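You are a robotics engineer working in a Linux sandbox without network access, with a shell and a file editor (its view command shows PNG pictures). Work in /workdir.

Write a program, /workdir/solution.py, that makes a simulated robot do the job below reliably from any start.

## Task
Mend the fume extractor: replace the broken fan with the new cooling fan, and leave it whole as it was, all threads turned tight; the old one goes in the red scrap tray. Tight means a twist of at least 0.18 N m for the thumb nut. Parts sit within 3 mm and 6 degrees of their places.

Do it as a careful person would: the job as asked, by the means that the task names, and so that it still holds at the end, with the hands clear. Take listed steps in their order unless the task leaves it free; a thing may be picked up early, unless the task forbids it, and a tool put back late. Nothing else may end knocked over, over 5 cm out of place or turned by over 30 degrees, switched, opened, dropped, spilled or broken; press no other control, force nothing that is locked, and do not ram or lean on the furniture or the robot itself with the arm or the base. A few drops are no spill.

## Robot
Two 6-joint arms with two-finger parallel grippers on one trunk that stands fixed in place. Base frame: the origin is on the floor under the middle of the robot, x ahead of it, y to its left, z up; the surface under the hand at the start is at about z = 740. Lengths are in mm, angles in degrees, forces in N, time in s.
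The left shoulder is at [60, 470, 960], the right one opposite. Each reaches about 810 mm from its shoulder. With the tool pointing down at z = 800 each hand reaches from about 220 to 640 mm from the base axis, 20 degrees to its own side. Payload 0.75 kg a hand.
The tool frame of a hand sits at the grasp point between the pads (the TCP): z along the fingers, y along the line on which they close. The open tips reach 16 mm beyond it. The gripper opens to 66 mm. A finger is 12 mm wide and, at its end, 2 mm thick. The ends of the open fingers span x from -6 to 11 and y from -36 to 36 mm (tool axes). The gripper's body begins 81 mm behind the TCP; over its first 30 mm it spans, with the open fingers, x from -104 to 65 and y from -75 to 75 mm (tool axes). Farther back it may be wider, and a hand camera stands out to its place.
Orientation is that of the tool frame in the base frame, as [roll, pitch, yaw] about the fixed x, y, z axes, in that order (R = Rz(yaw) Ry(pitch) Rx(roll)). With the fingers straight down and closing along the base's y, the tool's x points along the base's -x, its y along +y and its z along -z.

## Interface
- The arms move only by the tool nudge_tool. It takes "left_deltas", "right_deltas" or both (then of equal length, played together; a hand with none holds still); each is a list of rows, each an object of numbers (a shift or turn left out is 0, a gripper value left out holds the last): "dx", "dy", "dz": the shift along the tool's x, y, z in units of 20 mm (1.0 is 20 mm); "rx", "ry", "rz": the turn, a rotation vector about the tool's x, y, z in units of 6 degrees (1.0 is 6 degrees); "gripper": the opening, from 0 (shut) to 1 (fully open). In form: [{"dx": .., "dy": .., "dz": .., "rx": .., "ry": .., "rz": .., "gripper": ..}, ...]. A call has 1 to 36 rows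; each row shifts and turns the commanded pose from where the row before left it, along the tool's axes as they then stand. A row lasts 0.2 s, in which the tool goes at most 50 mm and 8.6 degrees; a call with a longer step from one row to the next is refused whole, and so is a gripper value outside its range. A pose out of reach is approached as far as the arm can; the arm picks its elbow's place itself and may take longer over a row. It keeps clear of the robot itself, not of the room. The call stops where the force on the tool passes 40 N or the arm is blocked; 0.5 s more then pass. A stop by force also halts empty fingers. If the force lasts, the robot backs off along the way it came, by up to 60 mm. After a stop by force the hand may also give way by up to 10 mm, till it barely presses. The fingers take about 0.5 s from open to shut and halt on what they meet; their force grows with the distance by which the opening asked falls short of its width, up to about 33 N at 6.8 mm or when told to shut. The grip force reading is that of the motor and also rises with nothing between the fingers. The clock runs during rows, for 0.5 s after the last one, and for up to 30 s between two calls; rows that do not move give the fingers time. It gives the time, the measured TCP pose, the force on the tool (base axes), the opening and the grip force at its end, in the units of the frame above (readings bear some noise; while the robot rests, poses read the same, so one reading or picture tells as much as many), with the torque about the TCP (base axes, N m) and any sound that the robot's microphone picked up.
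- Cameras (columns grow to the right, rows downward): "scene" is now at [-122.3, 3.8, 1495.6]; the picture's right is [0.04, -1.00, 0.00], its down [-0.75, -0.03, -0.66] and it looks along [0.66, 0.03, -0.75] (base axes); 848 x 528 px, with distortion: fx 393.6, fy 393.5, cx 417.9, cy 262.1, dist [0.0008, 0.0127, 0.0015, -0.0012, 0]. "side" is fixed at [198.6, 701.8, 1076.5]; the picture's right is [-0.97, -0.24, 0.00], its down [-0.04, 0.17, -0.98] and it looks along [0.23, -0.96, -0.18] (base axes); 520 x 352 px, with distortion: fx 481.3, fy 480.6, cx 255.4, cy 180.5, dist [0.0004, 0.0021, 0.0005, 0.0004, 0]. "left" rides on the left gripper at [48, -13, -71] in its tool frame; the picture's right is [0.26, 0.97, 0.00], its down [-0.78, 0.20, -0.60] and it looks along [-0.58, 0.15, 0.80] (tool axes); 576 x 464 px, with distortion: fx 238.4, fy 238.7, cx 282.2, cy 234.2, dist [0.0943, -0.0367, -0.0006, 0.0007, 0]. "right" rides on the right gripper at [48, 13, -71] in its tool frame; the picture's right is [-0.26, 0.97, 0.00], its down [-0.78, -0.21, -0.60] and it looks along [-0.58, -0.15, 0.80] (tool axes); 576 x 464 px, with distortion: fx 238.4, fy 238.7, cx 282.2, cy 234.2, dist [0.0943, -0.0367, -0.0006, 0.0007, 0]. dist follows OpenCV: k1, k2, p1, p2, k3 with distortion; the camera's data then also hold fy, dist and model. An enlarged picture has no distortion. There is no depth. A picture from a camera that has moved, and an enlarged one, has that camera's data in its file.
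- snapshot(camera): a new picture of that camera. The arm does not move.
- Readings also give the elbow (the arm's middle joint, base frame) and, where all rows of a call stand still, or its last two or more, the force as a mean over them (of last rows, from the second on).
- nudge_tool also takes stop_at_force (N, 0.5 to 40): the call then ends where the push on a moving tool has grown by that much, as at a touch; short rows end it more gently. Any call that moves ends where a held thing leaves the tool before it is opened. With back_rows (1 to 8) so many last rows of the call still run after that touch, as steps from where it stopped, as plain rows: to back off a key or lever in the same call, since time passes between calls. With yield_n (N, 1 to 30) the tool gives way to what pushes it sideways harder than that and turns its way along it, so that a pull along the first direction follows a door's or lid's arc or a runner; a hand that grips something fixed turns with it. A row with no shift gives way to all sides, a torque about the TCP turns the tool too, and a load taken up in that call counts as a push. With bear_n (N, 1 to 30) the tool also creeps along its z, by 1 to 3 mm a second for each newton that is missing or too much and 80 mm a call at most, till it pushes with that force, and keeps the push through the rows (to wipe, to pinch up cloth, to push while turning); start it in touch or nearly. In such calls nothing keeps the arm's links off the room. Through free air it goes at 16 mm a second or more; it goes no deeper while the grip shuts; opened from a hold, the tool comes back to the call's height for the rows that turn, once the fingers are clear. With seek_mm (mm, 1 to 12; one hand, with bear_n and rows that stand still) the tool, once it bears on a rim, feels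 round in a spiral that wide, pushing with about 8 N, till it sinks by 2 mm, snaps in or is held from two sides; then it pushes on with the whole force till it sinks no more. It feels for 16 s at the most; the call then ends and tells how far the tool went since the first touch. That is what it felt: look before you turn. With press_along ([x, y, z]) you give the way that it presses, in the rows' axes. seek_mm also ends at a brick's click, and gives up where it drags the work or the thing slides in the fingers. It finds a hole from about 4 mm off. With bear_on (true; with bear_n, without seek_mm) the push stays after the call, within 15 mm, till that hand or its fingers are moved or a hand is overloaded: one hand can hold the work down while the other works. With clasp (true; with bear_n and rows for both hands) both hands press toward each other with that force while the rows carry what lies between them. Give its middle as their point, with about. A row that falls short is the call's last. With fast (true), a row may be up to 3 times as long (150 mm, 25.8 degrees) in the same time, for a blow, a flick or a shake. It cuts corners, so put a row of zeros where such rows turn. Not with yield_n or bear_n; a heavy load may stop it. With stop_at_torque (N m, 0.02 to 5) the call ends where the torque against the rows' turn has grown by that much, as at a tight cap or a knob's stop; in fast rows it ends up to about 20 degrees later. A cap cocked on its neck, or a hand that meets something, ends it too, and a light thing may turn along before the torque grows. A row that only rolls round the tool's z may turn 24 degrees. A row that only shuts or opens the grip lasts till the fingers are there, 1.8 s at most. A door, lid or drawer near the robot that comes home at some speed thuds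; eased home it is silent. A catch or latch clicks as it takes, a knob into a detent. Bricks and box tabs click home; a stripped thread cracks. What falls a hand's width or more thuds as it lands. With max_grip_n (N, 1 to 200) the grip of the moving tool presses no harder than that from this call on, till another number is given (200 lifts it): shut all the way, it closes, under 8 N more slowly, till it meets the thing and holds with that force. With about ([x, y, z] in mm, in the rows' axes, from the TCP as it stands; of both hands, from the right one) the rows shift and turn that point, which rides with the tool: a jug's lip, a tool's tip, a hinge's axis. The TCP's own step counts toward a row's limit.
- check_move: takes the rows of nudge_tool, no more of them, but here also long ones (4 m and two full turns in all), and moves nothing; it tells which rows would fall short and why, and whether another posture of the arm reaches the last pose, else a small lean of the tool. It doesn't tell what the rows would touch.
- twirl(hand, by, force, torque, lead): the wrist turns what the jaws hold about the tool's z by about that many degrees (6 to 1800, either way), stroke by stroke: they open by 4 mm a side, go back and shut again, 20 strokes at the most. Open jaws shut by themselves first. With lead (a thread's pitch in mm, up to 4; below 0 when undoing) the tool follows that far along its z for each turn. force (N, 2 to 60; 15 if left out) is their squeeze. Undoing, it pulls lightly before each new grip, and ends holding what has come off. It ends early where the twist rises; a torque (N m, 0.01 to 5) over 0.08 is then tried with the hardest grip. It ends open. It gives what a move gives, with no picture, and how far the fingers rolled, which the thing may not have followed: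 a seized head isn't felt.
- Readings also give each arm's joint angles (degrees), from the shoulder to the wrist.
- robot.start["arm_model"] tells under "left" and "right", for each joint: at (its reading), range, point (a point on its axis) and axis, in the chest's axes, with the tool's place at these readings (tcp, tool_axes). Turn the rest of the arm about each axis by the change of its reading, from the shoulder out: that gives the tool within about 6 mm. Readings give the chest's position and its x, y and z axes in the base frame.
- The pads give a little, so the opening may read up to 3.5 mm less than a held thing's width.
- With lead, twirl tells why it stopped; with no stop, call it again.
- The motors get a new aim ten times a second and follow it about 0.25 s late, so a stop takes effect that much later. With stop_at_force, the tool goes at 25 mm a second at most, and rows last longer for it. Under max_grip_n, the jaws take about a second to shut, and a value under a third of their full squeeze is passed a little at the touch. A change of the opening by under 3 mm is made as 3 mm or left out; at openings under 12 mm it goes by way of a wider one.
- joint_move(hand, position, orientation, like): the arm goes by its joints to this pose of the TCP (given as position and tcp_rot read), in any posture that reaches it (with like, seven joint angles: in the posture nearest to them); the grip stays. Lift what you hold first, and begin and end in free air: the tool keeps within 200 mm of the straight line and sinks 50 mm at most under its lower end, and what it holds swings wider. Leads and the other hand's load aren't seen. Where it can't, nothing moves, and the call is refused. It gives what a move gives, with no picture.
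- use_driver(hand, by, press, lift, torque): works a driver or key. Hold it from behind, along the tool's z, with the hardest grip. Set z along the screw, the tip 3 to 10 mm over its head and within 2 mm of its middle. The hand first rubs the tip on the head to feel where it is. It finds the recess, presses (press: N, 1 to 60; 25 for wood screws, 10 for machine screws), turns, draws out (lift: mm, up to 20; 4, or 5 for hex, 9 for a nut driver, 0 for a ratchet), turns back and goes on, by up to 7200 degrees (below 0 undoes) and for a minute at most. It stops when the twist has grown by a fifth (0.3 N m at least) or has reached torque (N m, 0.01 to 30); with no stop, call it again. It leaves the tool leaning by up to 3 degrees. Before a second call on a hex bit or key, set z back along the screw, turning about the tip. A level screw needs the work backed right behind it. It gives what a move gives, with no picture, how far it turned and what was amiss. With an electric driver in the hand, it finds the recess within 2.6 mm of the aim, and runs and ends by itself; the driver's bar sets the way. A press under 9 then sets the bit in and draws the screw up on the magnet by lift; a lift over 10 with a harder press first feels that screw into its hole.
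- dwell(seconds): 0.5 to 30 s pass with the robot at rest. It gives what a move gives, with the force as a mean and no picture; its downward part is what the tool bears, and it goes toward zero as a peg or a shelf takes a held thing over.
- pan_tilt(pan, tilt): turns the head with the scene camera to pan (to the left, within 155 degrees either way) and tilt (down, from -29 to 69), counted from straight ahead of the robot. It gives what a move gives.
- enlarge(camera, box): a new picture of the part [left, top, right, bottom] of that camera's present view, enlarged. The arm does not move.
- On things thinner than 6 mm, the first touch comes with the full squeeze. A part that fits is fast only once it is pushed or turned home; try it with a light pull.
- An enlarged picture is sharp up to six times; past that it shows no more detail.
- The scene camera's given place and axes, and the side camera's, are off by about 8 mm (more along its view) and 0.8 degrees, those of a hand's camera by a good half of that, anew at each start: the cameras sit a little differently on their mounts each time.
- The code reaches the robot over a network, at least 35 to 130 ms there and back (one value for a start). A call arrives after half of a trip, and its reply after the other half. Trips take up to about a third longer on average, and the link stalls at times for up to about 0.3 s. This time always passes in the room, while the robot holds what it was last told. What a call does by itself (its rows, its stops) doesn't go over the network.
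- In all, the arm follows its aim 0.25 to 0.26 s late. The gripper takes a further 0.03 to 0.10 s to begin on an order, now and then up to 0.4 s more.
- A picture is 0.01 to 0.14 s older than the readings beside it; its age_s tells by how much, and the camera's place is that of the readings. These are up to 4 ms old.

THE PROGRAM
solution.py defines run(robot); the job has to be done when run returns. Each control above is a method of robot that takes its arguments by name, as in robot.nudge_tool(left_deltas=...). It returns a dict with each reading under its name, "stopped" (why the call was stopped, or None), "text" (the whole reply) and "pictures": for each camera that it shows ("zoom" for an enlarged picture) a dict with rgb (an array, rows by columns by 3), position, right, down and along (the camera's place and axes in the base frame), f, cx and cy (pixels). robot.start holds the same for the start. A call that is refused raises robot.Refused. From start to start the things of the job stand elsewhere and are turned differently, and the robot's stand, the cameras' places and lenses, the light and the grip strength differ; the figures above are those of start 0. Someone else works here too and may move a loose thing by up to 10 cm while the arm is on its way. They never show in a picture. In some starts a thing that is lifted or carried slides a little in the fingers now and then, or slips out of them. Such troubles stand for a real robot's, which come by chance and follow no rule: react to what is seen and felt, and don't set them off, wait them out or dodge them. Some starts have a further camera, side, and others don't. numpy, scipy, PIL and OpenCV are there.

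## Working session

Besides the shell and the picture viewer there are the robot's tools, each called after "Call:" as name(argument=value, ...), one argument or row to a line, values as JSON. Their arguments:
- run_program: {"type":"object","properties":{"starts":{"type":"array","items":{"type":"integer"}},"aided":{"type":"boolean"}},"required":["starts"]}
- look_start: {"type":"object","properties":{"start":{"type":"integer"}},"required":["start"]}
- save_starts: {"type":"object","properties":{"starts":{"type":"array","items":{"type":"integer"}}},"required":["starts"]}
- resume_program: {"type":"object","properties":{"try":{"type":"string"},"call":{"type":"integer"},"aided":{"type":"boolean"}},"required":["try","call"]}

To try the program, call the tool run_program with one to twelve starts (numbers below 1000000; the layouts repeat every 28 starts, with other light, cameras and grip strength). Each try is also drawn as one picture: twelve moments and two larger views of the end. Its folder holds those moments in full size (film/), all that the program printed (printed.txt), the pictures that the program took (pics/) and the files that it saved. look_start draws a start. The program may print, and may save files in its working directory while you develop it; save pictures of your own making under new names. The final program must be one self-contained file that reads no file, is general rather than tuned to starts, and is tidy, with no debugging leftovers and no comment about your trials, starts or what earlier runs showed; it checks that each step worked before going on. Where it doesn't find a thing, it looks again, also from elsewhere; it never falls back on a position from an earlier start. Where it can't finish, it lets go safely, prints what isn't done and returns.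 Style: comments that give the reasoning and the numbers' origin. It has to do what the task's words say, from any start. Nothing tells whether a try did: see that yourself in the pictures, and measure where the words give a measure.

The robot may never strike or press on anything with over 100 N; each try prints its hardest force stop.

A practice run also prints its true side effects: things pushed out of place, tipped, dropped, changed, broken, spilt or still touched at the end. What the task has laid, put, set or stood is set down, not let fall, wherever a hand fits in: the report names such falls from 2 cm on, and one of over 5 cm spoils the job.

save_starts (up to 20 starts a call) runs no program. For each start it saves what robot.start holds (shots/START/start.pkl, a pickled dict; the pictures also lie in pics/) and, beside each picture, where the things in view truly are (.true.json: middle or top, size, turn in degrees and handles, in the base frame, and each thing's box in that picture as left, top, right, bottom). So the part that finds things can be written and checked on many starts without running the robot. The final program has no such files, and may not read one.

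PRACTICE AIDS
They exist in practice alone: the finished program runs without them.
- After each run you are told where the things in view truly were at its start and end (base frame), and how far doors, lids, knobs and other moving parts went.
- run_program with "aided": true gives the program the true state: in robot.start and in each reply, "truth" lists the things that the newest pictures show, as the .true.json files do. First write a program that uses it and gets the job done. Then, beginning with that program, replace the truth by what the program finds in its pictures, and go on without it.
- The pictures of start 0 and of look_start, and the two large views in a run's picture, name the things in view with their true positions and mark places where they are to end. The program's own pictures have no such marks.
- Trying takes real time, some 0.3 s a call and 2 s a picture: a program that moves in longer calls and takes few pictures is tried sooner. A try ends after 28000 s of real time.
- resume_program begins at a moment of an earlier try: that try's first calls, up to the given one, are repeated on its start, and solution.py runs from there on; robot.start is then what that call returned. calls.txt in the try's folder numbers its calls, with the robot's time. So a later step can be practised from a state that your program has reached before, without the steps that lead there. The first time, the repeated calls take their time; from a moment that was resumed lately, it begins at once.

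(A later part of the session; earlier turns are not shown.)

```bash
cd /workdir/dev; cat p1_*.py p2_*.py
```

```text
import contextlib
import itertools

import cv2
import numpy as np
from scipy.spatial import ConvexHull
from scipy.spatial.transform import Rotation

# ----------------------------------------------------------------------------------------------
# Frames. A pose is a 4 x 4 matrix; lengths are in mm, angles in degrees unless a name says "rad".
# ----------------------------------------------------------------------------------------------


def frame(rot=None, pos=(0, 0, 0)):
    T = np.eye(4)
    if rot is not None:
        T[:3, :3] = rot
    T[:3, 3] = pos
    return T


def shift(x=0.0, y=0.0, z=0.0):
    return frame(pos=(x, y, z))


def turn(axes, angles):
    return frame(Rotation.from_euler(axes, angles, degrees=True).as_matrix())


def upright(pos, yaw):
    return shift(*pos) @ turn("z", yaw)


def inv(T):
    return frame(T[:3, :3].T, -T[:3, :3].T @ T[:3, 3])


def apply(T, points):
    return np.asarray(points, float) @ T[:3, :3].T + T[:3, 3]


def levelled(T, z):
    return upright((T[0, 3], T[1, 3], z), yaw_of(T))


def between(A, B, share):
    return frame((A @ untwist(share * twist(inv(A) @ B)))[:3, :3], A[:3, 3] + share * (B[:3, 3] - A[:3, 3]))


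def twist(T):
    """A small pose as six numbers: its shift, then its rotation vector in radians."""
    return np.r_[T[:3, 3], Rotation.from_matrix(T[:3, :3]).as_rotvec()]


def untwist(v):
    return frame(Rotation.from_rotvec(v[3:]).as_matrix(), v[:3])


def yaw_of(T):
    return float(np.degrees(np.arctan2(T[1, 0], T[0, 0])))


def tilt_of(T):
    """Angle between the pose's z axis and the vertical, whichever way it points."""
    return float(np.degrees(np.arccos(min(1.0, abs(T[2, 2])))))


def angle_of(T):
    return float(np.degrees(np.linalg.norm(twist(T)[3:])))


def near(A, B, distance, angle):
    return norm(A[:3, 3] - B[:3, 3]) < distance and angle_of(inv(A) @ B) < angle


def wrap(angle, period=360.0):
    return (angle + period / 2) % period - period / 2


def norm(v):
    return float(np.linalg.norm(v))


def unit(v):
    v = np.asarray(v, float)
    return v / np.maximum(np.linalg.norm(v, axis=-1, keepdims=True), 1e-9)


# ----------------------------------------------------------------------------------------------
# Pictures and the fitting of shapes to their edges
# ----------------------------------------------------------------------------------------------

# Each edge of a shape says how its inner side differs from its outer one, as weights on the
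# logarithms of red, green and blue. Such differences don't depend on brightness or colour cast.
DARK = (-1 / 3, -1 / 3, -1 / 3)
LIGHT = (1 / 3, 1 / 3, 1 / 3)
DULL = (0.0, 0.0, -1.0)  # black against grey as well as against blue
BLUE = (-1.0, 0.0, 1.0)
WARM = (1.0, 0.0, -1.0)
YELLOW = (0.4, 0.6, -1.0)
RED = (1.0, -1.0, 0.0)
UP = np.array([0.0, 0.0, 1.0])


class View:
    """One picture with its lens and the best guess of its camera's pose."""

    def __init__(self, picture):
        self.rgb = np.asarray(picture["rgb"])
        self.f = np.array([picture["f"], picture.get("fy", picture["f"])], float)
        self.c = np.array([picture["cx"], picture["cy"]], float)
        self.dist = np.array(picture["dist"] if picture.get("dist") is not None else [0] * 5, float)
        axes = np.stack([picture["right"], picture["down"], picture["along"]], 1)
        self.pose = frame(Rotation.from_matrix(axes).as_matrix(), picture["position"])
        self.smooth = cv2.GaussianBlur(self.rgb.astype(np.float32), (0, 0), 0.8)
        self.size = np.array(self.rgb.shape[1::-1], float)
        self.hiders = []  # (shape, pose in the camera's frame) of what may stand in the way

    def lens(self, points):
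        """Pixels of points that are given in the camera's frame."""
        z = np.maximum(points[..., 2], 1.0)
        x, y = np.clip(points[..., 0] / z, -2, 2), np.clip(points[..., 1] / z, -2, 2)
        k1, k2, p1, p2, k3 = self.dist
        r2 = np.minimum(x * x + y * y, 2.6)  # the polynomial folds back outside the picture
        s = 1 + r2 * (k1 + r2 * (k2 + r2 * k3))
        u = x * s + 2 * p1 * x * y + p2 * (r2 + 2 * x * x)
        v = y * s + p1 * (r2 + 2 * y * y) + 2 * p2 * x * y
        return np.stack([u, v], -1) * self.f + self.c

    def project(self, points):
        return self.lens(apply(inv(self.pose), points))

    def box(self, points, margin):
        pixels = self.project(np.reshape(points, (-1, 3)))
        return np.r_[np.maximum(pixels.min(0) - margin, 0), np.minimum(pixels.max(0) + margin, self.size)]

    def rays(self, pixels):
        """Directions in the camera's frame."""
        K = np.array([[self.f[0], 0, self.c[0]], [0, self.f[1], self.c[1]], [0, 0, 1]])
        xy = cv2.undistortPoints(np.asarray(pixels, float).reshape(-1, 1, 2), K, self.dist)[:, 0]
        return np.c_[xy, np.ones(len(xy))]

    def on_level(self, pixels, z):
        rays = self.rays(pixels) @ self.pose[:3, :3].T
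        return self.pose[:3, 3] + rays * ((z - self.pose[2, 3]) / np.minimum(rays[:, 2], -1e-3))[:, None]

    def inside(self, pixels, margin=0.0):
        return np.all((pixels >= margin) & (pixels <= self.size - 1 - margin), axis=-1)

    def hidden(self, points):
        """Which of these points (in the camera's frame) lie behind something that is known."""
        hidden = np.zeros(len(points), bool)
        for other, place in self.hiders:
            hidden |= other.hides(inv(place)[:3, 3], apply(inv(place), points), 0.0)
        return hidden

    def shows(self, points):
        points = apply(inv(self.pose), points)
        return (points[:, 2] > 15) & self.inside(self.lens(points), 1) & ~self.hidden(points)

    def tones(self, points):
        """Logarithms of red, green and blue where these points lie; 12 keeps the grain in black down."""
        return np.log(self.colours(self.project(points)) + 12)

    def colours(self, pixels):
        pixels = np.asarray(pixels, np.float32)
        grid = pixels.reshape(-1, pixels.shape[-2], 2)
        out = cv2.remap(self.smooth, grid, None, cv2.INTER_LINEAR, borderMode=cv2.BORDER_REPLICATE)
        return out.reshape(pixels.shape[:-1] + (3,))


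def outline(half_x, half_y, radius, step, centre=(0, 0)):
    """Points and outward normals round a rectangle with rounded corners (or round a circle)."""
    points, normals = [], []
    for k, (sx, sy) in enumerate(((1, 1), (-1, 1), (-1, -1), (1, -1))):
        corner = np.array([sx * (half_x - radius), sy * (half_y - radius)])
        count = max(2, int(round(radius * np.pi / 2 / step)))
        for a in (k + (np.arange(count) + 0.5) / count) * np.pi / 2:
            normals.append([np.cos(a), np.sin(a)])
            points.append(corner + radius * np.array(normals[-1]))
        side = np.array([np.cos((k + 1) * np.pi / 2), np.sin((k + 1) * np.pi / 2)])
        length = 2 * ((half_y if k % 2 else half_x) - radius)
        count = int(round(length / step))
        for s in (np.arange(count) + 0.5) / max(count, 1) * length:
            normals.append(side)
            points.append(corner + radius * side + s * np.array([-side[1], side[0]]))
    return np.array(points) + centre, np.array(normals)


def along_line(start, end, step):
    count = max(1, int(round(norm(np.subtract(end, start)) / step)))
    return np.add(start, np.outer((np.arange(count) + 0.5) / count, np.subtract(end, start)))


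class Shape:
    """The edges by which a thing is known in a picture, and the convex blocks that it fills."""

    def __init__(self):
        # A row: point, direction, a step to the inner side, the normal of the face on that side,
        # the contrast, and how many mm the true edge may lie off the drawn one.
        self.edges = np.zeros((0, 16))
        # The same for round bars, with their radius as a 17th number: their two side lines
        # depend on where they are seen from.
        self.rods = np.zeros((0, 17))
        self.blocks = []  # each a set of planes: outward normal and distance
        self.tops = np.zeros((0, 3))  # points on its upper faces, which a hand must keep clear of

    def add(self, points, along, inward, face, contrast, slack):
        columns = [np.broadcast_to(c, (len(points), 3)) for c in (points, along, inward, face, contrast)]
        self.edges = np.vstack([self.edges, np.hstack(columns + [np.full((len(points), 1), slack)])])

    def ring(self, half_x, half_y, radius, z, contrast, side="top", centre=(0, 0), step=4.0, slack=0.1):
        """A level outline. Its inner side is the flat "top", or the wall "above" or "below" it.

        Only where they stand against the background, a top's outline is a "rim" and a wall's lower end a "foot"."""
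        xy, out = outline(half_x, half_y, radius, step, centre)
        out = np.c_[out, np.zeros(len(out))]
        inward, face = {"top": (-out, UP), "rim": (-out, -out), "above": (UP, out), "below": (-UP, out),
                        "foot": (UP, UP + 0.17 * out)}[side]
        self.add(np.c_[xy, np.full(len(xy), z)], np.cross(UP, out), inward, face, contrast, slack)

    def circle(self, radius, z, contrast, side="top", centre=(0, 0), step=3.0, slack=0.1):
        self.ring(radius, radius, radius, z, contrast, side, centre, step, slack)

    def line(self, start, end, inward, face, contrast, step=3.0, slack=0.1):
        self.add(along_line(start, end, step), unit(np.subtract(end, start)), unit(inward), unit(face), contrast, slack)

    def rod(self, start, end, radius, contrast, step=3.0, slack=0.1):
        points = along_line(start, end, step)
        rest = np.r_[unit(np.subtract(end, start)), np.zeros(6), contrast, slack, radius]
        self.rods = np.vstack([self.rods, np.c_[points, np.tile(rest, (len(points), 1))]])

    def block(self, half_x, half_y, radius, z0, z1, centre=(0, 0)):
        a = np.arange(16) * np.pi / 8
        out = np.c_[np.cos(a), np.sin(a)]
        reach = np.abs(out) @ [half_x - radius, half_y - radius] + radius + out @ np.array(centre, float)
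        self.blocks.append(np.vstack([np.c_[out, np.zeros(16), reach], [0, 0, 1, z1], [0, 0, -1, -z0]]))
        for inset in np.arange(0, min(half_x, half_y), 14.0):
            xy = outline(half_x - inset, half_y - inset, max(radius - inset, 0), 12.0, centre)[0]
            self.tops = np.vstack([self.tops, np.c_[xy, np.full(len(xy), z1)]])

    def hull(self, points):
        self.blocks.append(np.unique(ConvexHull(points).equations.round(6), axis=0) * [1, 1, 1, -1])

    def grown(self, by):
        """Its blocks alone, larger by so many mm all round."""
        shape = Shape()
        shape.blocks = [planes + [0, 0, 0, by] for planes in self.blocks]
        return shape

    def clearance(self, poses, points):
        """For each of its poses, about how far its blocks stay from the points."""
        if len(points) == 0:
            return np.full(len(poses), np.inf)
        local = (points - poses[:, None, :3, 3]) @ poses[:, :3, :3]
        return np.min([(local @ planes[:, :3].T - planes[:, 3]).max(2).min(1) for planes in self.blocks], 0)

    def joined(self, other, pose=np.eye(4)):
        """This shape with another one that stands at `pose` in it."""
        both, edges, rods = Shape(), other.edges.copy(), other.rods.copy()
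        for rows in (edges, rods):
            rows[:, :12] = (rows[:, :12].reshape(-1, 3) @ pose[:3, :3].T).reshape(-1, 12)
            rows[:, :3] += pose[:3, 3]
        both.edges, both.rods = np.vstack([self.edges, edges]), np.vstack([self.rods, rods])
        both.blocks = self.blocks + [(planes * [1, 1, 1, -1]) @ inv(pose) * [1, 1, 1, -1] for planes in other.blocks]
        both.tops = np.vstack([self.tops, apply(pose, other.tops)])
        return both

    def edges_from(self, eye):
        rows = [self.edges]
        to_eye, along, radius = eye - self.rods[:, :3], self.rods[:, 3:6], self.rods[:, 16:]
        across = to_eye - along * np.sum(to_eye * along, 1, keepdims=True)
        near = np.minimum(radius / np.maximum(np.linalg.norm(across, axis=1, keepdims=True), 1e-6), 0.9)
        for sign in (-1, 1):
            out = near * unit(across) + sign * np.sqrt(1 - near ** 2) * np.cross(along, unit(across))
            rows.append(np.c_[self.rods[:, :3] + radius * out, along, -out, unit(across), self.rods[:, 12:16]])
        rows = np.vstack(rows)
        # a face that is seen at under 7 degrees is too narrow to give a clean edge
        return rows[np.sum(unit(eye - rows[:, :3]) * rows[:, 9:12], 1) > 0.12]

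    def hides(self, eye, points, grown):
        """Which points can't be seen from the eye, with the blocks grown by so many mm."""
        hidden = np.zeros(len(points), bool)
        for planes in self.blocks:
            room = planes[:, 3] + grown - points @ planes[:, :3].T
            rate = (eye - points) @ planes[:, :3].T
            t = room / np.where(np.abs(rate) < 1e-9, 1e-9, rate)
            enter = np.max(np.where(rate < -1e-9, t, 0), 1)
            leave = np.min(np.where(rate < -1e-9, 1, t), 1)
            hidden |= enter < np.minimum(leave, 1)
        return hidden


def visible_edges(view, shape, seen, margin=3.0):
    """The shape's edges that the view shows when the shape stands at `seen` in the camera's frame.

    Gives their points in the camera's frame, their pixels, their normals in the picture (pointing
    to the inner side), contrasts and slacks."""
    eye = inv(seen)[:3, 3]
    rows = shape.edges_from(eye)
    rows = rows[~shape.hides(eye, rows[:, :3], -0.35)]
    points = apply(seen, rows[:, :3])
    pixels = view.lens(points)
    keep = (points[:, 2] > 15) & view.inside(pixels, margin) & ~view.hidden(points)
    rows, points, pixels = rows[keep], points[keep], pixels[keep]
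    along = unit(view.lens(points + 0.1 * rows[:, 3:6] @ seen[:3, :3].T) - pixels)
    inward = view.lens(points + 0.1 * rows[:, 6:9] @ seen[:3, :3].T) - pixels
    normals = np.c_[-along[:, 1], along[:, 0]]
    normals *= np.where(np.sum(normals * inward, 1) < 0, -1, 1)[:, None]
    return points, pixels, normals, rows[:, 12:15], rows[:, 15]


def edge_candidates(view, pixels, normals, contrasts, reach):
    """Up to three edges of the right kind within `reach` pixels along each normal.

    Gives their offsets in pixels and their strengths (0 where there is none)."""
    span = int(np.ceil(reach)) + 4
    steps = np.arange(-span, span + 1.0)
    along = np.c_[-normals[:, 1], normals[:, 0]]
    line = pixels[:, None] + steps[:, None] * normals[:, None]
    colour = sum(view.colours(line + k * along[:, None]) for k in (-1.2, 0, 1.2)) / 3
    tone = np.einsum("nsc,nc->ns", np.log(colour + 12), contrasts)
    rise = np.zeros_like(tone)
    rise[:, 2:-2] = tone[:, 4:] - tone[:, :-4]
    # The place comes from the plain colour gradient, since the logarithm would pull it to the dark side.
    slope = np.zeros_like(tone)
    slope[:, 1:-1] = np.linalg.norm(colour[:, 2:] - colour[:, :-2], axis=2)
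    peak = np.zeros(tone.shape, bool)
    peak[:, 1:-1] = (slope[:, 1:-1] >= slope[:, :-2]) & (slope[:, 1:-1] > slope[:, 2:])
    strength = np.where(peak & (rise > 0.09) & (np.abs(steps) <= span - 4) & view.inside(line, 1), rise, 0)
    best = np.clip(np.argsort(-strength, 1)[:, :3], 1, 2 * span - 1)
    before, at, after = (np.take_along_axis(slope, best + k, 1) for k in (-1, 0, 1))
    fraction = np.clip(0.5 * (before - after) / np.minimum(before - 2 * at + after, -1e-6), -0.5, 0.5)
    strength = np.take_along_axis(strength, best, 1)
    return steps[best] + fraction, np.where(strength > 0.3 * strength[:, :1], strength, 0)


class Fit:
    """What a fit found: the pose, the share of visible edges that matched, and its firmness."""

    def __init__(self, pose, share=0.0, count=0, information=np.zeros((6, 6))):
        self.pose, self.share, self.count, self.information = pose, share, count, information


def fit_shape(view, shape, guess, spread, reaches, prior=None):
    """Move the shape from `guess` (base frame) till its edges lie on those in the view.

    spread: how far (three mm, three degrees, in the shape's axes) the pose may lie from `prior`.
    reaches: how many mm around each edge is searched, round by round."""
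    pose, prior = guess, guess if prior is None else prior
    stiffness = np.diag(1 / np.maximum(np.r_[spread[:3], np.radians(spread[3:])], 1e-4) ** 2)
    for reach in reaches:
        seen = inv(view.pose) @ pose
        points, pixels, normals, contrasts, slack = visible_edges(view, shape, seen)
        if len(points) < 12:
            return Fit(pose)
        scale = view.f[0] / np.median(points[:, 2])
        window, noise = max(reach * scale, 2.5), np.hypot(0.35, slack * scale)
        offsets, strengths = edge_candidates(view, pixels, normals, contrasts, window)
        local = apply(inv(seen), points)
        moves = [np.broadcast_to(e, local.shape) for e in np.eye(3)] + [np.cross(e, local) / 50 for e in np.eye(3)]
        slopes = [np.sum((view.lens(points + 0.05 * m @ seen[:3, :3].T) - pixels) * normals, 1) / 0.05 for m in moves]
        slopes = np.stack(slopes, 1) * [1, 1, 1, 50, 50, 50]
        step, away = np.zeros(6), twist(inv(prior) @ pose)
        for width in (1.0, 0.7, 0.5, 0.35, 0.25):
            # Each sample pulls toward its nearest candidate, the less the farther off that is.
            limit = np.maximum(window * width * 1.3, 3.5 * noise)
            misses = np.where(strengths > 0, offsets - (slopes @ step)[:, None], 1e6)
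            miss = np.take_along_axis(misses, np.argmin(np.abs(misses), 1)[:, None], 1)[:, 0]
            weights = np.maximum(1 - (miss / limit) ** 2, 0) ** 2 / np.maximum(noise, limit / 5) ** 2
            weights *= 0.25  # neighbouring samples share their errors
            information = slopes.T @ (weights[:, None] * slopes)
            step += np.linalg.solve(information + stiffness, slopes.T @ (weights * miss) - stiffness @ (away + step))
        pose = pose @ untwist(step)
    matched = np.abs(miss) < 3 * noise
    return Fit(pose, float(matched.mean()), int(matched.sum()), information)


def slide_shape(view, shape, guess, reach):
    """Slide the shape's picture by up to `reach` mm to where most edges fit; gives pose and score."""
    seen = inv(view.pose) @ guess
    points, pixels, normals, contrasts, _ = visible_edges(view, shape, seen)
    if len(points) < 8:
        return guess, 0.0
    pick = np.linspace(0, len(points) - 1, min(len(points), 160)).astype(int)
    pixels, normals, contrasts = pixels[pick], normals[pick], contrasts[pick]
    middle = points.mean(0)
    scale = view.f[0] / middle[2]
    gap = max(2.0, reach * scale / 14)
    steps = np.arange(-14, 15) * min(gap, reach * scale / 14)
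    slides = np.stack(np.meshgrid(steps, steps), -1).reshape(-1, 2)
    at = pixels[:, None] + slides
    rise = np.log((view.colours(at + gap * normals[:, None]) + 12) / (view.colours(at - gap * normals[:, None]) + 12))
    scores = np.clip(np.einsum("nsc,nc->ns", rise, contrasts), -0.3, 0.5).mean(0) / 0.5
    best = np.argmax(scores)
    before, after = unit(view.rays(view.lens(middle) + np.array([[0, 0], slides[best]])))
    return view.pose @ untwist(np.r_[0, 0, 0, np.cross(before, after)]) @ seen, float(scores[best])


def sight(view, plain, full, guess, reach, spread, tries=12):
    """Fit a shape that may be up to `reach` mm from the guess: right there, else roughly first.

    Parallel edges can trap a fit, so a poor one is tried again from starts scattered within the spread."""
    fine, scatter = (3, 2, 1.5, 0.8, 0.6), np.random.default_rng(0)
    fits = [fit_shape(view, full, guess, spread, fine)]
    for k in range(tries):
        if max(fit.share for fit in fits) < (0.88 if k < 6 else 0.75):
            start = guess @ untwist((k > 1) * scatter.normal(0, 0.6, 6) * np.r_[spread[:3], np.radians(spread[3:])])
            start = slide_shape(view, plain, start, reach)[0] if k else start
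            rough = fit_shape(view, plain, start, spread, (6, 4, 3, 2) if reach > 6 else (3, 2))
            fits.append(fit_shape(view, full, rough.pose, spread, fine, start if k < 2 else rough.pose))
    return max(fits, key=lambda fit: fit.share - 0.004 * norm(fit.pose[:3, 3] - guess[:3, 3]) - 0.008 * angle_of(inv(guess) @ fit.pose))
```

```bash
cd /workdir/dev; cat p3_*.py p4_*.py p5_*.py
```

```text
# ----------------------------------------------------------------------------------------------
# Arm kinematics
# ----------------------------------------------------------------------------------------------


class Chain:
    """Forward and inverse kinematics of one arm, from robot.start["arm_model"]."""

    def __init__(self, model, chest):
        self.used = [k for k, (low, high) in enumerate(model["range"]) if high > low]
        self.home = np.array(model["at"], float)[self.used]
        self.range = np.array(model["range"], float)[self.used]
        self.points = apply(chest, np.array(model["point"], float)[self.used])
        self.axes = unit(np.array(model["axis"], float)[self.used] @ chest[:3, :3].T)
        axes = Rotation.from_matrix(np.array(model["tool_axes"], float).T).as_matrix()
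        self.tool = chest @ frame(axes, model["tcp"])

    def joints(self, q):
        """The tool's pose, and each joint's point and axis."""
        turns = Rotation.from_rotvec(self.axes * np.radians(q - self.home)[:, None]).as_matrix()
        T, points, axes = np.eye(4), [], []
        for rot, point, axis in zip(turns, self.points, self.axes):
            points.append(apply(T, point))
            axes.append(T[:3, :3] @ axis)
            T = T @ frame(rot, point - rot @ point)
        return T @ self.tool, np.array(points), np.array(axes)

    def pose(self, q):
        return self.joints(q)[0]

    def solve(self, goal, q):
        """Joint angles near q that give this pose, or None where there are none."""
        q = np.array(q, float)
        for _ in range(60):
            T, points, axes = self.joints(q)
            miss = np.r_[goal[:3, 3] - T[:3, 3], 200 * twist(goal @ inv(T))[3:]]
            if norm(miss) < 0.01:
                return q
            J = np.vstack([np.cross(axes, T[:3, 3] - points).T, 200 * axes.T])
            step = np.degrees(np.linalg.solve(J.T @ J + np.eye(6), J.T @ miss))
            q += step * min(1.0, 20 / max(np.abs(step).max(), 1e-9))
            q = np.clip(q, self.range[:, 0], self.range[:, 1])
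        return None


# ----------------------------------------------------------------------------------------------
# The things. Sizes were measured in close pictures. Each frame has its origin under the middle
# of the thing, z up, and x along its length.
# ----------------------------------------------------------------------------------------------

BOARD_Z = 748.0  # the bench at 740 and the 8 mm parts board on it
DECK_Z = 40.0  # top of the extractor's base, where the fans and the shroud stand
STACK_H = 47.0  # shroud 24, filter 13, grille 10
STUD_X, STUD_TOP = 65.0, 99.0
FAN_X, FAN_H = 25.5, 20.0
SIDES = (-1, 1)
SQUARE = ((1, 1), (-1, 1), (-1, -1), (1, -1))
NUT_H, NUT_R = 14.0, 12.5
TRAY_FLOOR = 4.0
BOARD_HALF = np.array([320.0, 150.0])
TIP = 16.0  # the fingertips reach this far beyond the TCP
PAD = np.array([2.5, 0.0, 9.0])  # the middle of the patch where a finger touches, in the tool frame


def make_base():
    shape = Shape()
    # a 180 x 84 mm box with edges rounded to 4 mm
    for z in (36.0, 5.0):
        for s in (-1, 1):
            shape.rod((-86, 38 * s, z), (86, 38 * s, z), 4, BLUE, 4, 0.15 if z > 20 else 0.7)
            shape.rod((86 * s, -38, z), (86 * s, 38, z), 4, BLUE, 4, 0.15 if z > 20 else 0.7)
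    corners = [(86 * sx, 38 * sy, z) for sx in (-1, 1) for sy in (-1, 1) for z in (5.0, 36.0)]
    for low, high in zip(corners[::2], corners[1::2]):
        shape.rod(low, high, 4, BLUE, 4, 0.15)
    shape.block(90, 42, 4, 0, DECK_Z)
    ways = unit([w for w in np.ndindex(3, 3, 3) if w != (1, 1, 1)] - np.ones(3))
    shape.blocks[0] = np.c_[ways, np.max(ways @ np.transpose(corners), 1) + 3.9]
    for side in SIDES:
        shape.circle(21.5, DECK_Z, DULL, centre=(side * FAN_X, 0))  # the vent under a fan
        shape.block(3, 3, 3, DECK_Z, STUD_TOP, centre=(side * STUD_X, 0))
    return shape


def make_layer(height, contrast, side="top"):
    """What shroud, filter and grille have in common: the outline, and the holes for the studs."""
    shape = Shape()
    shape.ring(76, 29, 5.7, height, contrast, side, slack=0.15)
    for s in SIDES:
        shape.circle(3.35, height, DARK, centre=(s * STUD_X, 0), step=1.8)
    shape.block(76, 29, 5.7, 0, height)
    return shape


def make_shroud():
    shape = make_layer(24, WARM, "rim")
    shape.ring(76, 29, 5.7, 0, WARM, "above", slack=0.15)
    for side in SIDES:
        shape.circle(22.25, 24, DARK, centre=(side * FAN_X, 0))
    return shape


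def make_filter():
    shape = make_layer(13, LIGHT)
    shape.ring(53.6, 24.7, 1.5, 13, DARK, slack=0.2)
    return shape


def make_grille(slots=True):
    shape = make_layer(10, BLUE, "rim")
    shape.ring(76, 29, 5.7, 0, BLUE, "above", slack=0.15)
    add_slots(shape, 10, slots)
    return shape


def add_slots(shape, z, wanted):
    for k in range(12 if wanted else 0):
        shape.ring(2.87, 22.76, 2.87, z, DARK, centre=((k - 5.5) * 8.594, 0), step=6)


def make_stack(slots=True):
    """Shroud, filter and grille, one on the other."""
    shape = Shape()
    shape.ring(76, 29, 5.7, 0, WARM, "above", slack=0.15)
    shape.ring(76, 29, 5.7, 24, WARM, "below")
    shape.ring(76, 29, 5.7, 37, BLUE, "above")
    shape.ring(76, 29, 5.7, STACK_H, BLUE, slack=0.15)
    add_slots(shape, STACK_H, slots)
    shape.block(76, 29, 5.7, 0, STACK_H)
    return shape


def make_nut():
    shape = Shape()
    shape.circle(NUT_R, NUT_H, YELLOW, step=2)
    shape.circle(3.3, NUT_H, DARK, step=1.3)
    shape.rod((0, 0, 4), (0, 0, NUT_H), NUT_R, YELLOW, 2, 0.25)
    shape.block(NUT_R - 0.2, NUT_R - 0.2, NUT_R - 0.2, 3, NUT_H)
    return shape


def make_tumbled_nut():
    """As it looks from any side: a 10 mm disc, with a 4 mm boss under it. The lower half is drawn upside down."""
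    upper, lower = Shape(), Shape()
    for half, foot in ((upper, 4), (lower, 0)):
        half.circle(NUT_R, foot + 10, YELLOW, "rim", step=2)
        half.circle(NUT_R, foot, YELLOW, "foot", step=2, slack=0.25)
        half.circle(3.3, NUT_H, DARK, step=1.0)
    upper.rod((0, 0, 4), (0, 0, NUT_H), NUT_R, YELLOW, 2, 0.25)
    upper.block(NUT_R - 0.2, NUT_R - 0.2, NUT_R - 0.2, 4, NUT_H)
    lower.block(6.8, 6.8, 6.8, 10, NUT_H)
    return upper.joined(lower, turned_over(NUT_H))


def make_tumbled_fan():
    """Its frame alone, which is alike on both faces, and dark even against the red tray."""
    half, dim = Shape(), (-0.55, 0.0, -0.45)
    half.ring(25, 25, 3.5, FAN_H, dim, "rim", step=3, slack=0.2)
    half.ring(25, 25, 3.5, 0, dim, "foot", step=3, slack=0.3)
    half.circle(23.05, FAN_H, DARK, step=5)
    for sx, sy in SQUARE:
        half.circle(2.0, FAN_H, DARK, centre=(20 * sx, 20 * sy), step=1.2)
        half.rod((21.5 * sx, 21.5 * sy, FAN_H / 2), (21.5 * sx, 21.5 * sy, FAN_H - 1), 3.5, dim)
    half.block(25, 25, 3.5, 0, FAN_H)
    return half.joined(half, turned_over(FAN_H))


def make_fan(white=True):
    shape = Shape()
    shape.ring(25, 25, 3.5, FAN_H, DULL, "rim", step=3)
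    shape.ring(25, 25, 3.5, FAN_H, DARK, "below", step=3)
    shape.ring(25, 25, 3.5, 0, DARK, "above", step=3, slack=0.3)
    shape.circle(23.05, FAN_H, DARK, step=3)
    for sx, sy in SQUARE:
        shape.circle(2.0, FAN_H, DARK, centre=(20 * sx, 20 * sy), step=1.2)
        shape.rod((21.5 * sx, 21.5 * sy, 1), (21.5 * sx, 21.5 * sy, FAN_H - 1), 3.5, DULL)
    if white:
        shape.circle(10.25, 18.25, LIGHT, slack=0.2)
    shape.block(25, 25, 3.5, 0, 18.25)
    return shape


def make_tray():
    shape = Shape()
    shape.ring(55, 50, 9, 30, RED, "rim", step=5, slack=0.6)
    shape.ring(54, 49, 9, 0, RED, "above", step=5, slack=1.2)
    for sx, sy in SQUARE:
        shape.rod((46 * sx, 41 * sy, 3), (46 * sx, 41 * sy, 27), 8.7, RED, 5, 1.0)
    shape.block(54, 49, 9, 0, TRAY_FLOOR)
    for s in SIDES:
        shape.block(2, 47, 2, 0, 29.5, centre=(52.5 * s, 0))
        shape.block(52, 2, 2, 0, 29.5, centre=(0, 47.5 * s))
    return shape


def make_board():
    """The parts board, which is less green than the mat; its frame lies in its top face."""
    shape = Shape()
    shape.ring(*BOARD_HALF, 12, 0, RED, "rim", step=12, slack=0.3)
    shape.ring(*BOARD_HALF, 12, -8, RED, "above", step=12, slack=0.5)
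    return shape


def make_fingers(gap):
    """The outline of both fingers as their own camera sees it, in the tool frame."""
    shape = Shape()
    for s in (-1, 1):
        def at(x, y, z):
            return np.array([x, s * (gap / 2 + y), z])
        face = (48, 0, -71)
        shape.line(at(7.9, 3.0, 14), at(12.75, 13.3, -10), (0, -s, 0), face, DARK, 2, 0.05)
        shape.line(at(6.0, -0.08, TIP), at(-0.8, -0.08, TIP), (0, s, -1), face, DARK, 0.6, 0.05)
        shape.line(at(-3.0, 0.12, 14), at(-13.05, 2.86, -14), (1, s, 0), face, DARK, 2, 0.05)
    return shape


def make_jaws(gap):
    """Blocks a little larger than the fingers."""
    shape = Shape()
    for s in SIDES:
        rims = ((TIP + 0.7, -3, 8.3, -0.7, 3), (-14, -14.5, 15, 2, 16.5), (-32, -21, 20, 3.5, 25))
        shape.hull([(x, s * (gap / 2 + y), z) for z, *xy in rims for x in xy[:2] for y in xy[2:]])
        shape.hull([(x, s * (gap / 2 + y), z) for x in (-25, 27) for y in (2, 32) for z in (-32, -81)])
    return shape


def make_gripper():
    """The gripper's body as the robot's data give it, and a housing round its camera."""
    shape = Shape()
    shape.hull([(x, y, z) for x in (-104, 65) for y in (-75, 75) for z in (-81, -230)])
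    shape.hull([(x, y, z) for x in (25, 75) for y in (-35, 35) for z in (-52, -110)])
    return shape


def turned_over(height):
    return shift(z=height) @ turn("x", 180)


def nut_seat(side, lift=0.0):
    return shift(side * STUD_X, 0, DECK_Z + STACK_H + lift)


def fan_seat(side, lift=0.0):
    return shift(side * FAN_X, 0, DECK_Z + lift)


BASE, STACK, PLAIN_STACK, NUT = make_base(), make_stack(), make_stack(False), make_nut()
WHITE_FAN, ANY_FAN, TRAY, BOARD, GRIPPER = make_fan(), make_fan(False), make_tray(), make_board(), make_gripper()
TUMBLED_NUT, TUMBLED_FAN = make_tumbled_nut(), make_tumbled_fan()


# ----------------------------------------------------------------------------------------------
# One arm: where it truly is, and how it gets somewhere
# ----------------------------------------------------------------------------------------------

DOWN = turn("y", 180)  # the tool pointing down, its camera on the -x side
ROW_KEYS = ("dx", "dy", "dz", "rx", "ry", "rz")
ARM, WRIST = 605.0, 199.7  # from the shoulder to the wrist when stretched, and from there to the TCP
# Degrees by which each joint stays behind its command, measured by moving to and fro at 500 mm
# of reach: SAG whichever way it moved, DRAG in the way it moved.
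SAG = np.array([0.0, -1.25, -0.37, 0.0, 0.0, 0.0])
DRAG = np.array([0.11, 0.93, 0.48, 0.17, 0.24, 0.12])
STIFFNESS = np.array([200.0, 200.0, 200.0, 40.0, 40.0, 10.0])  # N m per radian


class Trouble(Exception):
    """A step did not go as planned."""


class Link:
    """The robot with its latest readings."""

    def __init__(self, robot):
        self.robot, self.state = robot, robot.start

    def call(self, name, **arguments):
        try:
            reply = getattr(self.robot, name)(**arguments)
        except self.robot.Refused as refusal:
            raise Trouble(f"{name} was refused: {refusal}") from None
        if "left_position" in reply:
            self.state = reply
        return reply

    def picture(self, camera, box=None):
        if box is None:
            return View(self.call("snapshot", camera=camera)["pictures"][camera])
        return View(self.call("enlarge", camera=camera, box=[int(round(b)) for b in box])["pictures"]["zoom"])


class Hand:
    def __init__(self, link, name):
        self.link, self.name, self.side = link, name, 1 if name == "left" else -1
        start = link.state
        chest = frame(np.array(start["chest axes"], float).T, start["chest position"])
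        self.chain = Chain(start["arm_model"][name], chest)
        self.aim = self.chain.home.copy()  # the commanded pose, as joint angles
        self.mount = shift(48, -13 * self.side, -71) @ turn("xyz", [-36.64, 0, 90 - 14.84 * self.side])
        # The true pose is that of the readings with six joint offsets (radians) and a shift (mm).
        self.error = np.zeros(9)
        self.doubt = np.diag(np.r_[np.radians([0.6, 0.6, 0.8, 2, 2, 3]), 15, 15, 6] ** 2)
        self.fixed_at = self.angles()
        self.sag, self.drag = np.zeros(6), np.ones(6)  # how this arm differs from SAG and DRAG
        self.heading = np.zeros(6)  # which way each joint is being pulled
        self.camera = View(start["pictures"][name])

    def read(self, what):
        return self.link.state[f"{self.name}_{what}"]

    def angles(self):
        return np.array(self.read("joint angles"), float)[self.chain.used]

    def fine_angles(self):
        """The joint angles that go with the pose reading, which is the finer one in position."""
        q = self.chain.solve(self.reading(), self.angles())
        return self.angles() if q is None else q

    def gap(self):
        return float(self.read("finger_gap"))

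    def reading(self):
        return shift(*self.read("position")) @ turn("xyz", self.read("tcp_rot"))

    def pose(self):
        """Where the tool truly is."""
        q = self.angles()
        true = shift(*self.error[6:]) @ self.chain.pose(q + np.degrees(self.error[:6]))
        return true @ inv(self.chain.pose(q)) @ self.reading()

    def wrist(self, goals):
        """The way from the shoulder to the wrist, for one pose of the tool or many."""
        return goals[..., :3, 3] - WRIST * goals[..., :3, 2] - self.error[6:] - self.chain.points[1]

    def bearing(self, goals):
        wrist = self.wrist(goals)
        return np.degrees(np.arctan2(wrist[..., 1], wrist[..., 0]))

    def posture(self, goals):
        """About how far the wrist is bent down and its last joint is turned from the middle.

        Upper arm and forearm are nearly of one length, which tells the forearm's way."""
        wrist = self.wrist(goals)
        across, stretch = unit(np.cross(UP, wrist)), np.minimum(np.linalg.norm(wrist, axis=-1, keepdims=True) / ARM, 1)
        forearm = stretch * unit(wrist) + np.sqrt(1 - stretch ** 2) * np.cross(across, unit(wrist))
        hinge = np.cross(forearm, goals[..., :3, 2])
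        bend = np.arctan2(np.sum(hinge * across, -1), np.sum(forearm * goals[..., :3, 2], -1))
        roll = np.arctan2(-np.sum(hinge * goals[..., :3, 0], -1), np.sum(hinge * goals[..., :3, 1], -1))
        return np.degrees(bend), np.degrees(roll)

    def slack(self, goals):
        """By how many mm the wrist stays within the stretched arm's length."""
        return ARM - np.linalg.norm(self.wrist(goals), axis=-1)

    def drawn_in(self, goal, slack):
        """The goal, moved level toward the shoulder as far as it takes to have that slack."""
        wrist = self.wrist(goal)
        beyond = norm(wrist[:2]) - np.sqrt((ARM - slack) ** 2 - wrist[2] ** 2)
        return shift(*-max(beyond, 0) * unit(wrist[:2])) @ goal

    def solve(self, goal):
        """The joint readings at which the tool is truly at `goal`."""
        guess = [-self.side * self.bearing(goal), 15, 75, 0, 90, np.clip(self.side * self.posture(goal)[1], -170, 170)]
        q = self.chain.solve(shift(*-self.error[6:]) @ goal, guess) if self.slack(goal) > 3 else None
        if q is not None:
            q -= np.degrees(self.error[:6])
            if np.all((q > self.chain.range[:, 0] + 1) & (q < self.chain.range[:, 1] - 1)):
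                return q
        raise Trouble(f"the {self.name} hand can't reach {np.round(goal[:3, 3])}")

    def rows(self, start, end):
        """The rows from one command to the next, each with the command that it ends at."""
        rolls = np.allclose(start[:5], end[:5], atol=1e-9)
        most = 23.5 if rolls else 8.0  # a row may turn by 8.6 degrees, or roll by 24, and go 50 mm
        for count in itertools.count(max(1, int(np.ceil(np.abs(end - start).max() / most)))):
            aims = np.linspace(start, end, count + 1)
            poses = [self.chain.pose(q) for q in aims]
            steps = np.array([twist(inv(before) @ after) for before, after in zip(poses, poses[1:])])
            steps[:, 3:] = np.degrees(steps[:, 3:])
            if all(norm(step[:3]) < 45 and norm(step[3:]) < most + 0.1 for step in steps):
                rows = [dict(zip(ROW_KEYS, (step / [20, 20, 20, 6, 6, 6]).tolist())) for step in steps]
                return [({"rz": row["rz"]} if rolls else row, aim) for row, aim in zip(rows, aims[1:])]

    def play(self, path, opening=None, **options):
        """Command joint angles one after the other; a lone number in the path is a gap for the fingers.

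        opening: a gap that they take on the way. Tells whether an asked-for stop on torque came."""
        plan, aim, self.heading = [], self.aim, np.zeros(6)
        for end in path:
            plan += [({"gripper": min(end / 66, 1.0)}, aim)] if np.isscalar(end) else self.rows(aim, end)
            aim = plan[-1][1]
        if opening is not None:
            plan[0][0]["gripper"] = opening / 66
        for first in range(0, len(plan), 36):
            rows, aims = zip(*plan[first:first + 36])
            stopped = self.link.call("nudge_tool", **{f"{self.name}_deltas": list(rows)}, **options)["stopped"]
            self.aim = aims[-1]
            if stopped:
                self.rebase()
                if "torque" in stopped and "stop_at_torque" in options:
                    return True
                raise Trouble(f"the {self.name} hand was stopped: {stopped}")
        return False

    def line(self, start, end, step):
        """Joint angles along a straight line, in steps that fit a row."""
        A, B = self.chain.pose(start), self.chain.pose(end)
        poses = [self.chain.pose(q) for q in np.linspace(start, end, 5)]
        turned = sum(angle_of(inv(a) @ b) for a, b in zip(poses, poses[1:]))
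        count = max(1, int(np.ceil(max(norm(B[:3, 3] - A[:3, 3]) / step, turned / 7.0))))
        path = []
        for share in np.arange(1, count + 1) / count:
            q = start + share * (end - start)
            straight = self.chain.solve(frame(self.chain.pose(q)[:3, :3], A[:3, 3] + share * (B[:3, 3] - A[:3, 3])), q)
            path.append(q if straight is None else straight)
        return path

    def friction(self, q):
        """A joint comes to rest short of its command: by a sag, plus a drag in the way it moved."""
        _, points, _ = self.chain.joints(q)
        load = norm((points[4] - points[1])[:2]) / 500  # the shoulder's grows with the arm's lever
        return SAG * [1, load, 1, 1, 1, 1] + self.sag, DRAG * [1, load, 1, 1, 1, 1] * self.drag

    def rest(self):
        """The command that holds the arm where it is, with no joint pulling."""
        q = self.fine_angles()
        return q + self.friction(q)[0]

    def pushing(self, q, force):
        """What to add to the command so that the tool pushes with this force (N, base axes)."""
        T, points, axes = self.chain.joints(q)
        return np.degrees(np.cross(axes, T[:3, 3] - points) @ force / 1000 / STIFFNESS)

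    def rebase(self):
        """Rows only add to the last command, so set that to a known pose."""
        self.aim = self.rest()
        pose = self.chain.pose(self.aim)
        self.link.call("joint_move", hand=self.name, position=pose[:3, 3].tolist(),
                       orientation=Rotation.from_matrix(pose[:3, :3]).as_euler("xyz", degrees=True).tolist(),
                       like=[float(a) for a in self.read("joint angles")])

    def move(self, *goals, opening=None, step=30.0, force=None):
        """Go along straight lines, each joint commanded ahead by what its friction holds back.

        force: what the tool is to push with. Without one it touches nothing, so a miss tells of friction."""
        path, aims = [self.fine_angles()], []
        for goal in goals:
            first = len(path) - 1
            path += self.line(path[-1], self.solve(goal), step)
            for k in range(first + 1, len(path)):
                sag, drag = self.friction(path[k])
                heading = np.clip((path[k] - path[max(first, k - 8)]) / 0.08, -1, 1)
                aims.append(path[k] + sag + heading * drag + (0 if force is None else self.pushing(path[k], force)))
        self.play(aims + aims[-1:], opening)
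        self.heading = np.trunc(heading)
        if force is None:
            short = np.clip(path[-1] - self.fine_angles(), -DRAG, DRAG)
            self.sag += 0.2 * short
            self.drag = np.clip(self.drag + 0.1 * heading * short / DRAG, 0.5, 1.6)

    def miss(self, goal):
        return self.pose()[:3, 3] - goal[:3, 3]

    def creep(self, change):
        """Turn the joints by small angles. One that goes on as before keeps its lag, so friction doesn't matter."""
        q, way = self.fine_angles(), np.sign(change) * (np.abs(change) > 0.02)
        sag, drag = self.friction(q)
        heading = np.where(way == 0, self.heading, way)
        self.play([np.where(way == 0, self.aim, np.where(way == self.heading, self.aim, q + sag + 0.7 * way * drag) + change)] * 2)
        self.heading = heading

    def trim(self, pose, goal, sink=0.0):
        """Bring a pose that rides with the tool to the goal, sideways and in yaw, and `sink` mm down.

        The wrist does the former, since its short lever gives the finest steps, and the shoulder the latter."""
        _, points, axes = self.chain.joints(self.fine_angles())
        slopes = np.vstack([np.radians(np.cross(axes, pose[:3, 3] - self.error[6:] - points)).T, axes[:, 2]])
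        change = np.array([0, -sink / slopes[2, 1], 0, 0, 0, 0])
        miss = np.r_[pose[:3, 3] - goal[:3, 3], np.degrees(twist(pose @ inv(goal))[5])] + slopes @ change
        change[3:] = np.linalg.solve(slopes[[0, 1, 3], 3:], -miss[[0, 1, 3]])
        self.creep(change)

    def place(self, goal, step=8.0, within=0.8, height=1.5, tries=4):
        """Move, and correct till the tool is so near sideways and in height."""
        for _ in range(tries):
            miss = self.miss(goal)
            if abs(miss[2]) > height or norm(miss[:2]) > 2.5 or angle_of(inv(goal) @ self.pose()) > 2:
                self.move(goal, step=step)
            elif norm(miss[:2]) > within:
                self.trim(self.pose(), goal)

    def seek(self):
        """Press the load straight down and feel round in a small spiral till it sinks."""
        self.link.call("nudge_tool", **{f"{self.name}_deltas": [{"dz": 0.0}] * 4}, bear_n=6, seek_mm=3,
                       press_along=(-self.reading()[2, :3]).tolist())
        self.rebase()

    def rolled(self, aim, angle):
        """The command that rolls the tool about its z; a positive angle tightens a thread."""
        return aim - [0, 0, 0, 0, 0, self.side * angle]

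    def view(self, box=None):
        view = self.link.picture(self.name, box)
        view.pose = self.pose() @ self.mount
        view.hiders = [(make_jaws(self.gap()), inv(self.mount))]
        return view

    def close_view(self, points):
        """An enlarged picture that holds these points."""
        self.camera.pose = self.pose() @ self.mount
        return self.view(self.camera.box(points, 14))

    def find_fingers(self):
        """Learn how the camera sits on its mount from where it sees the open fingers."""
        view, fingers = self.view([150, 110, 430, 300]), make_fingers(self.gap())
        view.pose, view.hiders = self.mount, []
        fits = [fit_shape(view, fingers, slide_shape(view, fingers, shift(z=depth), 13)[0], [5, 5, 5, 0.4, 0.4, 0.4],
                          (4, 3, 2, 1, 0.6, 0.5), np.eye(4)) for depth in range(-9, 10, 3)]
        fit = max(fits, key=lambda fit: fit.share)
        if fit.share < 0.8:  # one finger alone gives up to two thirds
            raise Trouble(f"the {self.name} hand's camera does not show its fingers well")
        self.mount = inv(fit.pose) @ self.mount

    def fix(self, view, expected, doubt, fit):
        """A thing was expected here, within `doubt` (three mm, three degrees), and seen at fit.pose.

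        Shares the difference between the arm's error and the thing (a Kalman step); gives its new pose."""
        q = self.angles()
        moved = min(1.0, 0.15 + np.abs(q - self.fixed_at).max() / 25)
        # The joints' play and sag change with the posture; the wrist's play is about 1.3 degrees.
        self.doubt += np.diag(np.r_[np.radians([0.25, 0.25, 0.3, 0.7, 0.7, 0.5]), 1, 1, 1] ** 2) * moved ** 2
        _, points, axes = self.chain.joints(q + np.degrees(self.error[:6]))
        back = expected[:3, :3].T
        slopes = np.zeros((6, 9))
        slopes[:3, :6] = back @ np.cross(axes, expected[:3, 3] - self.error[6:] - points).T
        slopes[3:, :6] = back @ axes.T
        slopes[:3, 6:] = back
        loose = np.diag(np.r_[doubt[:3], np.radians(doubt[3:])] ** 2)
        weight = fit.information @ np.linalg.inv(np.eye(6) + loose @ fit.information)
        self.doubt = np.linalg.inv(np.linalg.inv(self.doubt) + slopes.T @ weight @ slopes)
        seen, before, step = inv(view.pose) @ fit.pose, self.error.copy(), np.zeros(9)
        for _ in range(4):
            miss = twist(inv(expected) @ self.pose() @ self.mount @ seen) - slopes @ step
            step = -self.doubt @ slopes.T @ weight @ miss
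            self.error = before + step
        self.fixed_at, view.pose = q, self.pose() @ self.mount
        return expected @ untwist(loose @ weight @ twist(inv(expected) @ view.pose @ seen))
```

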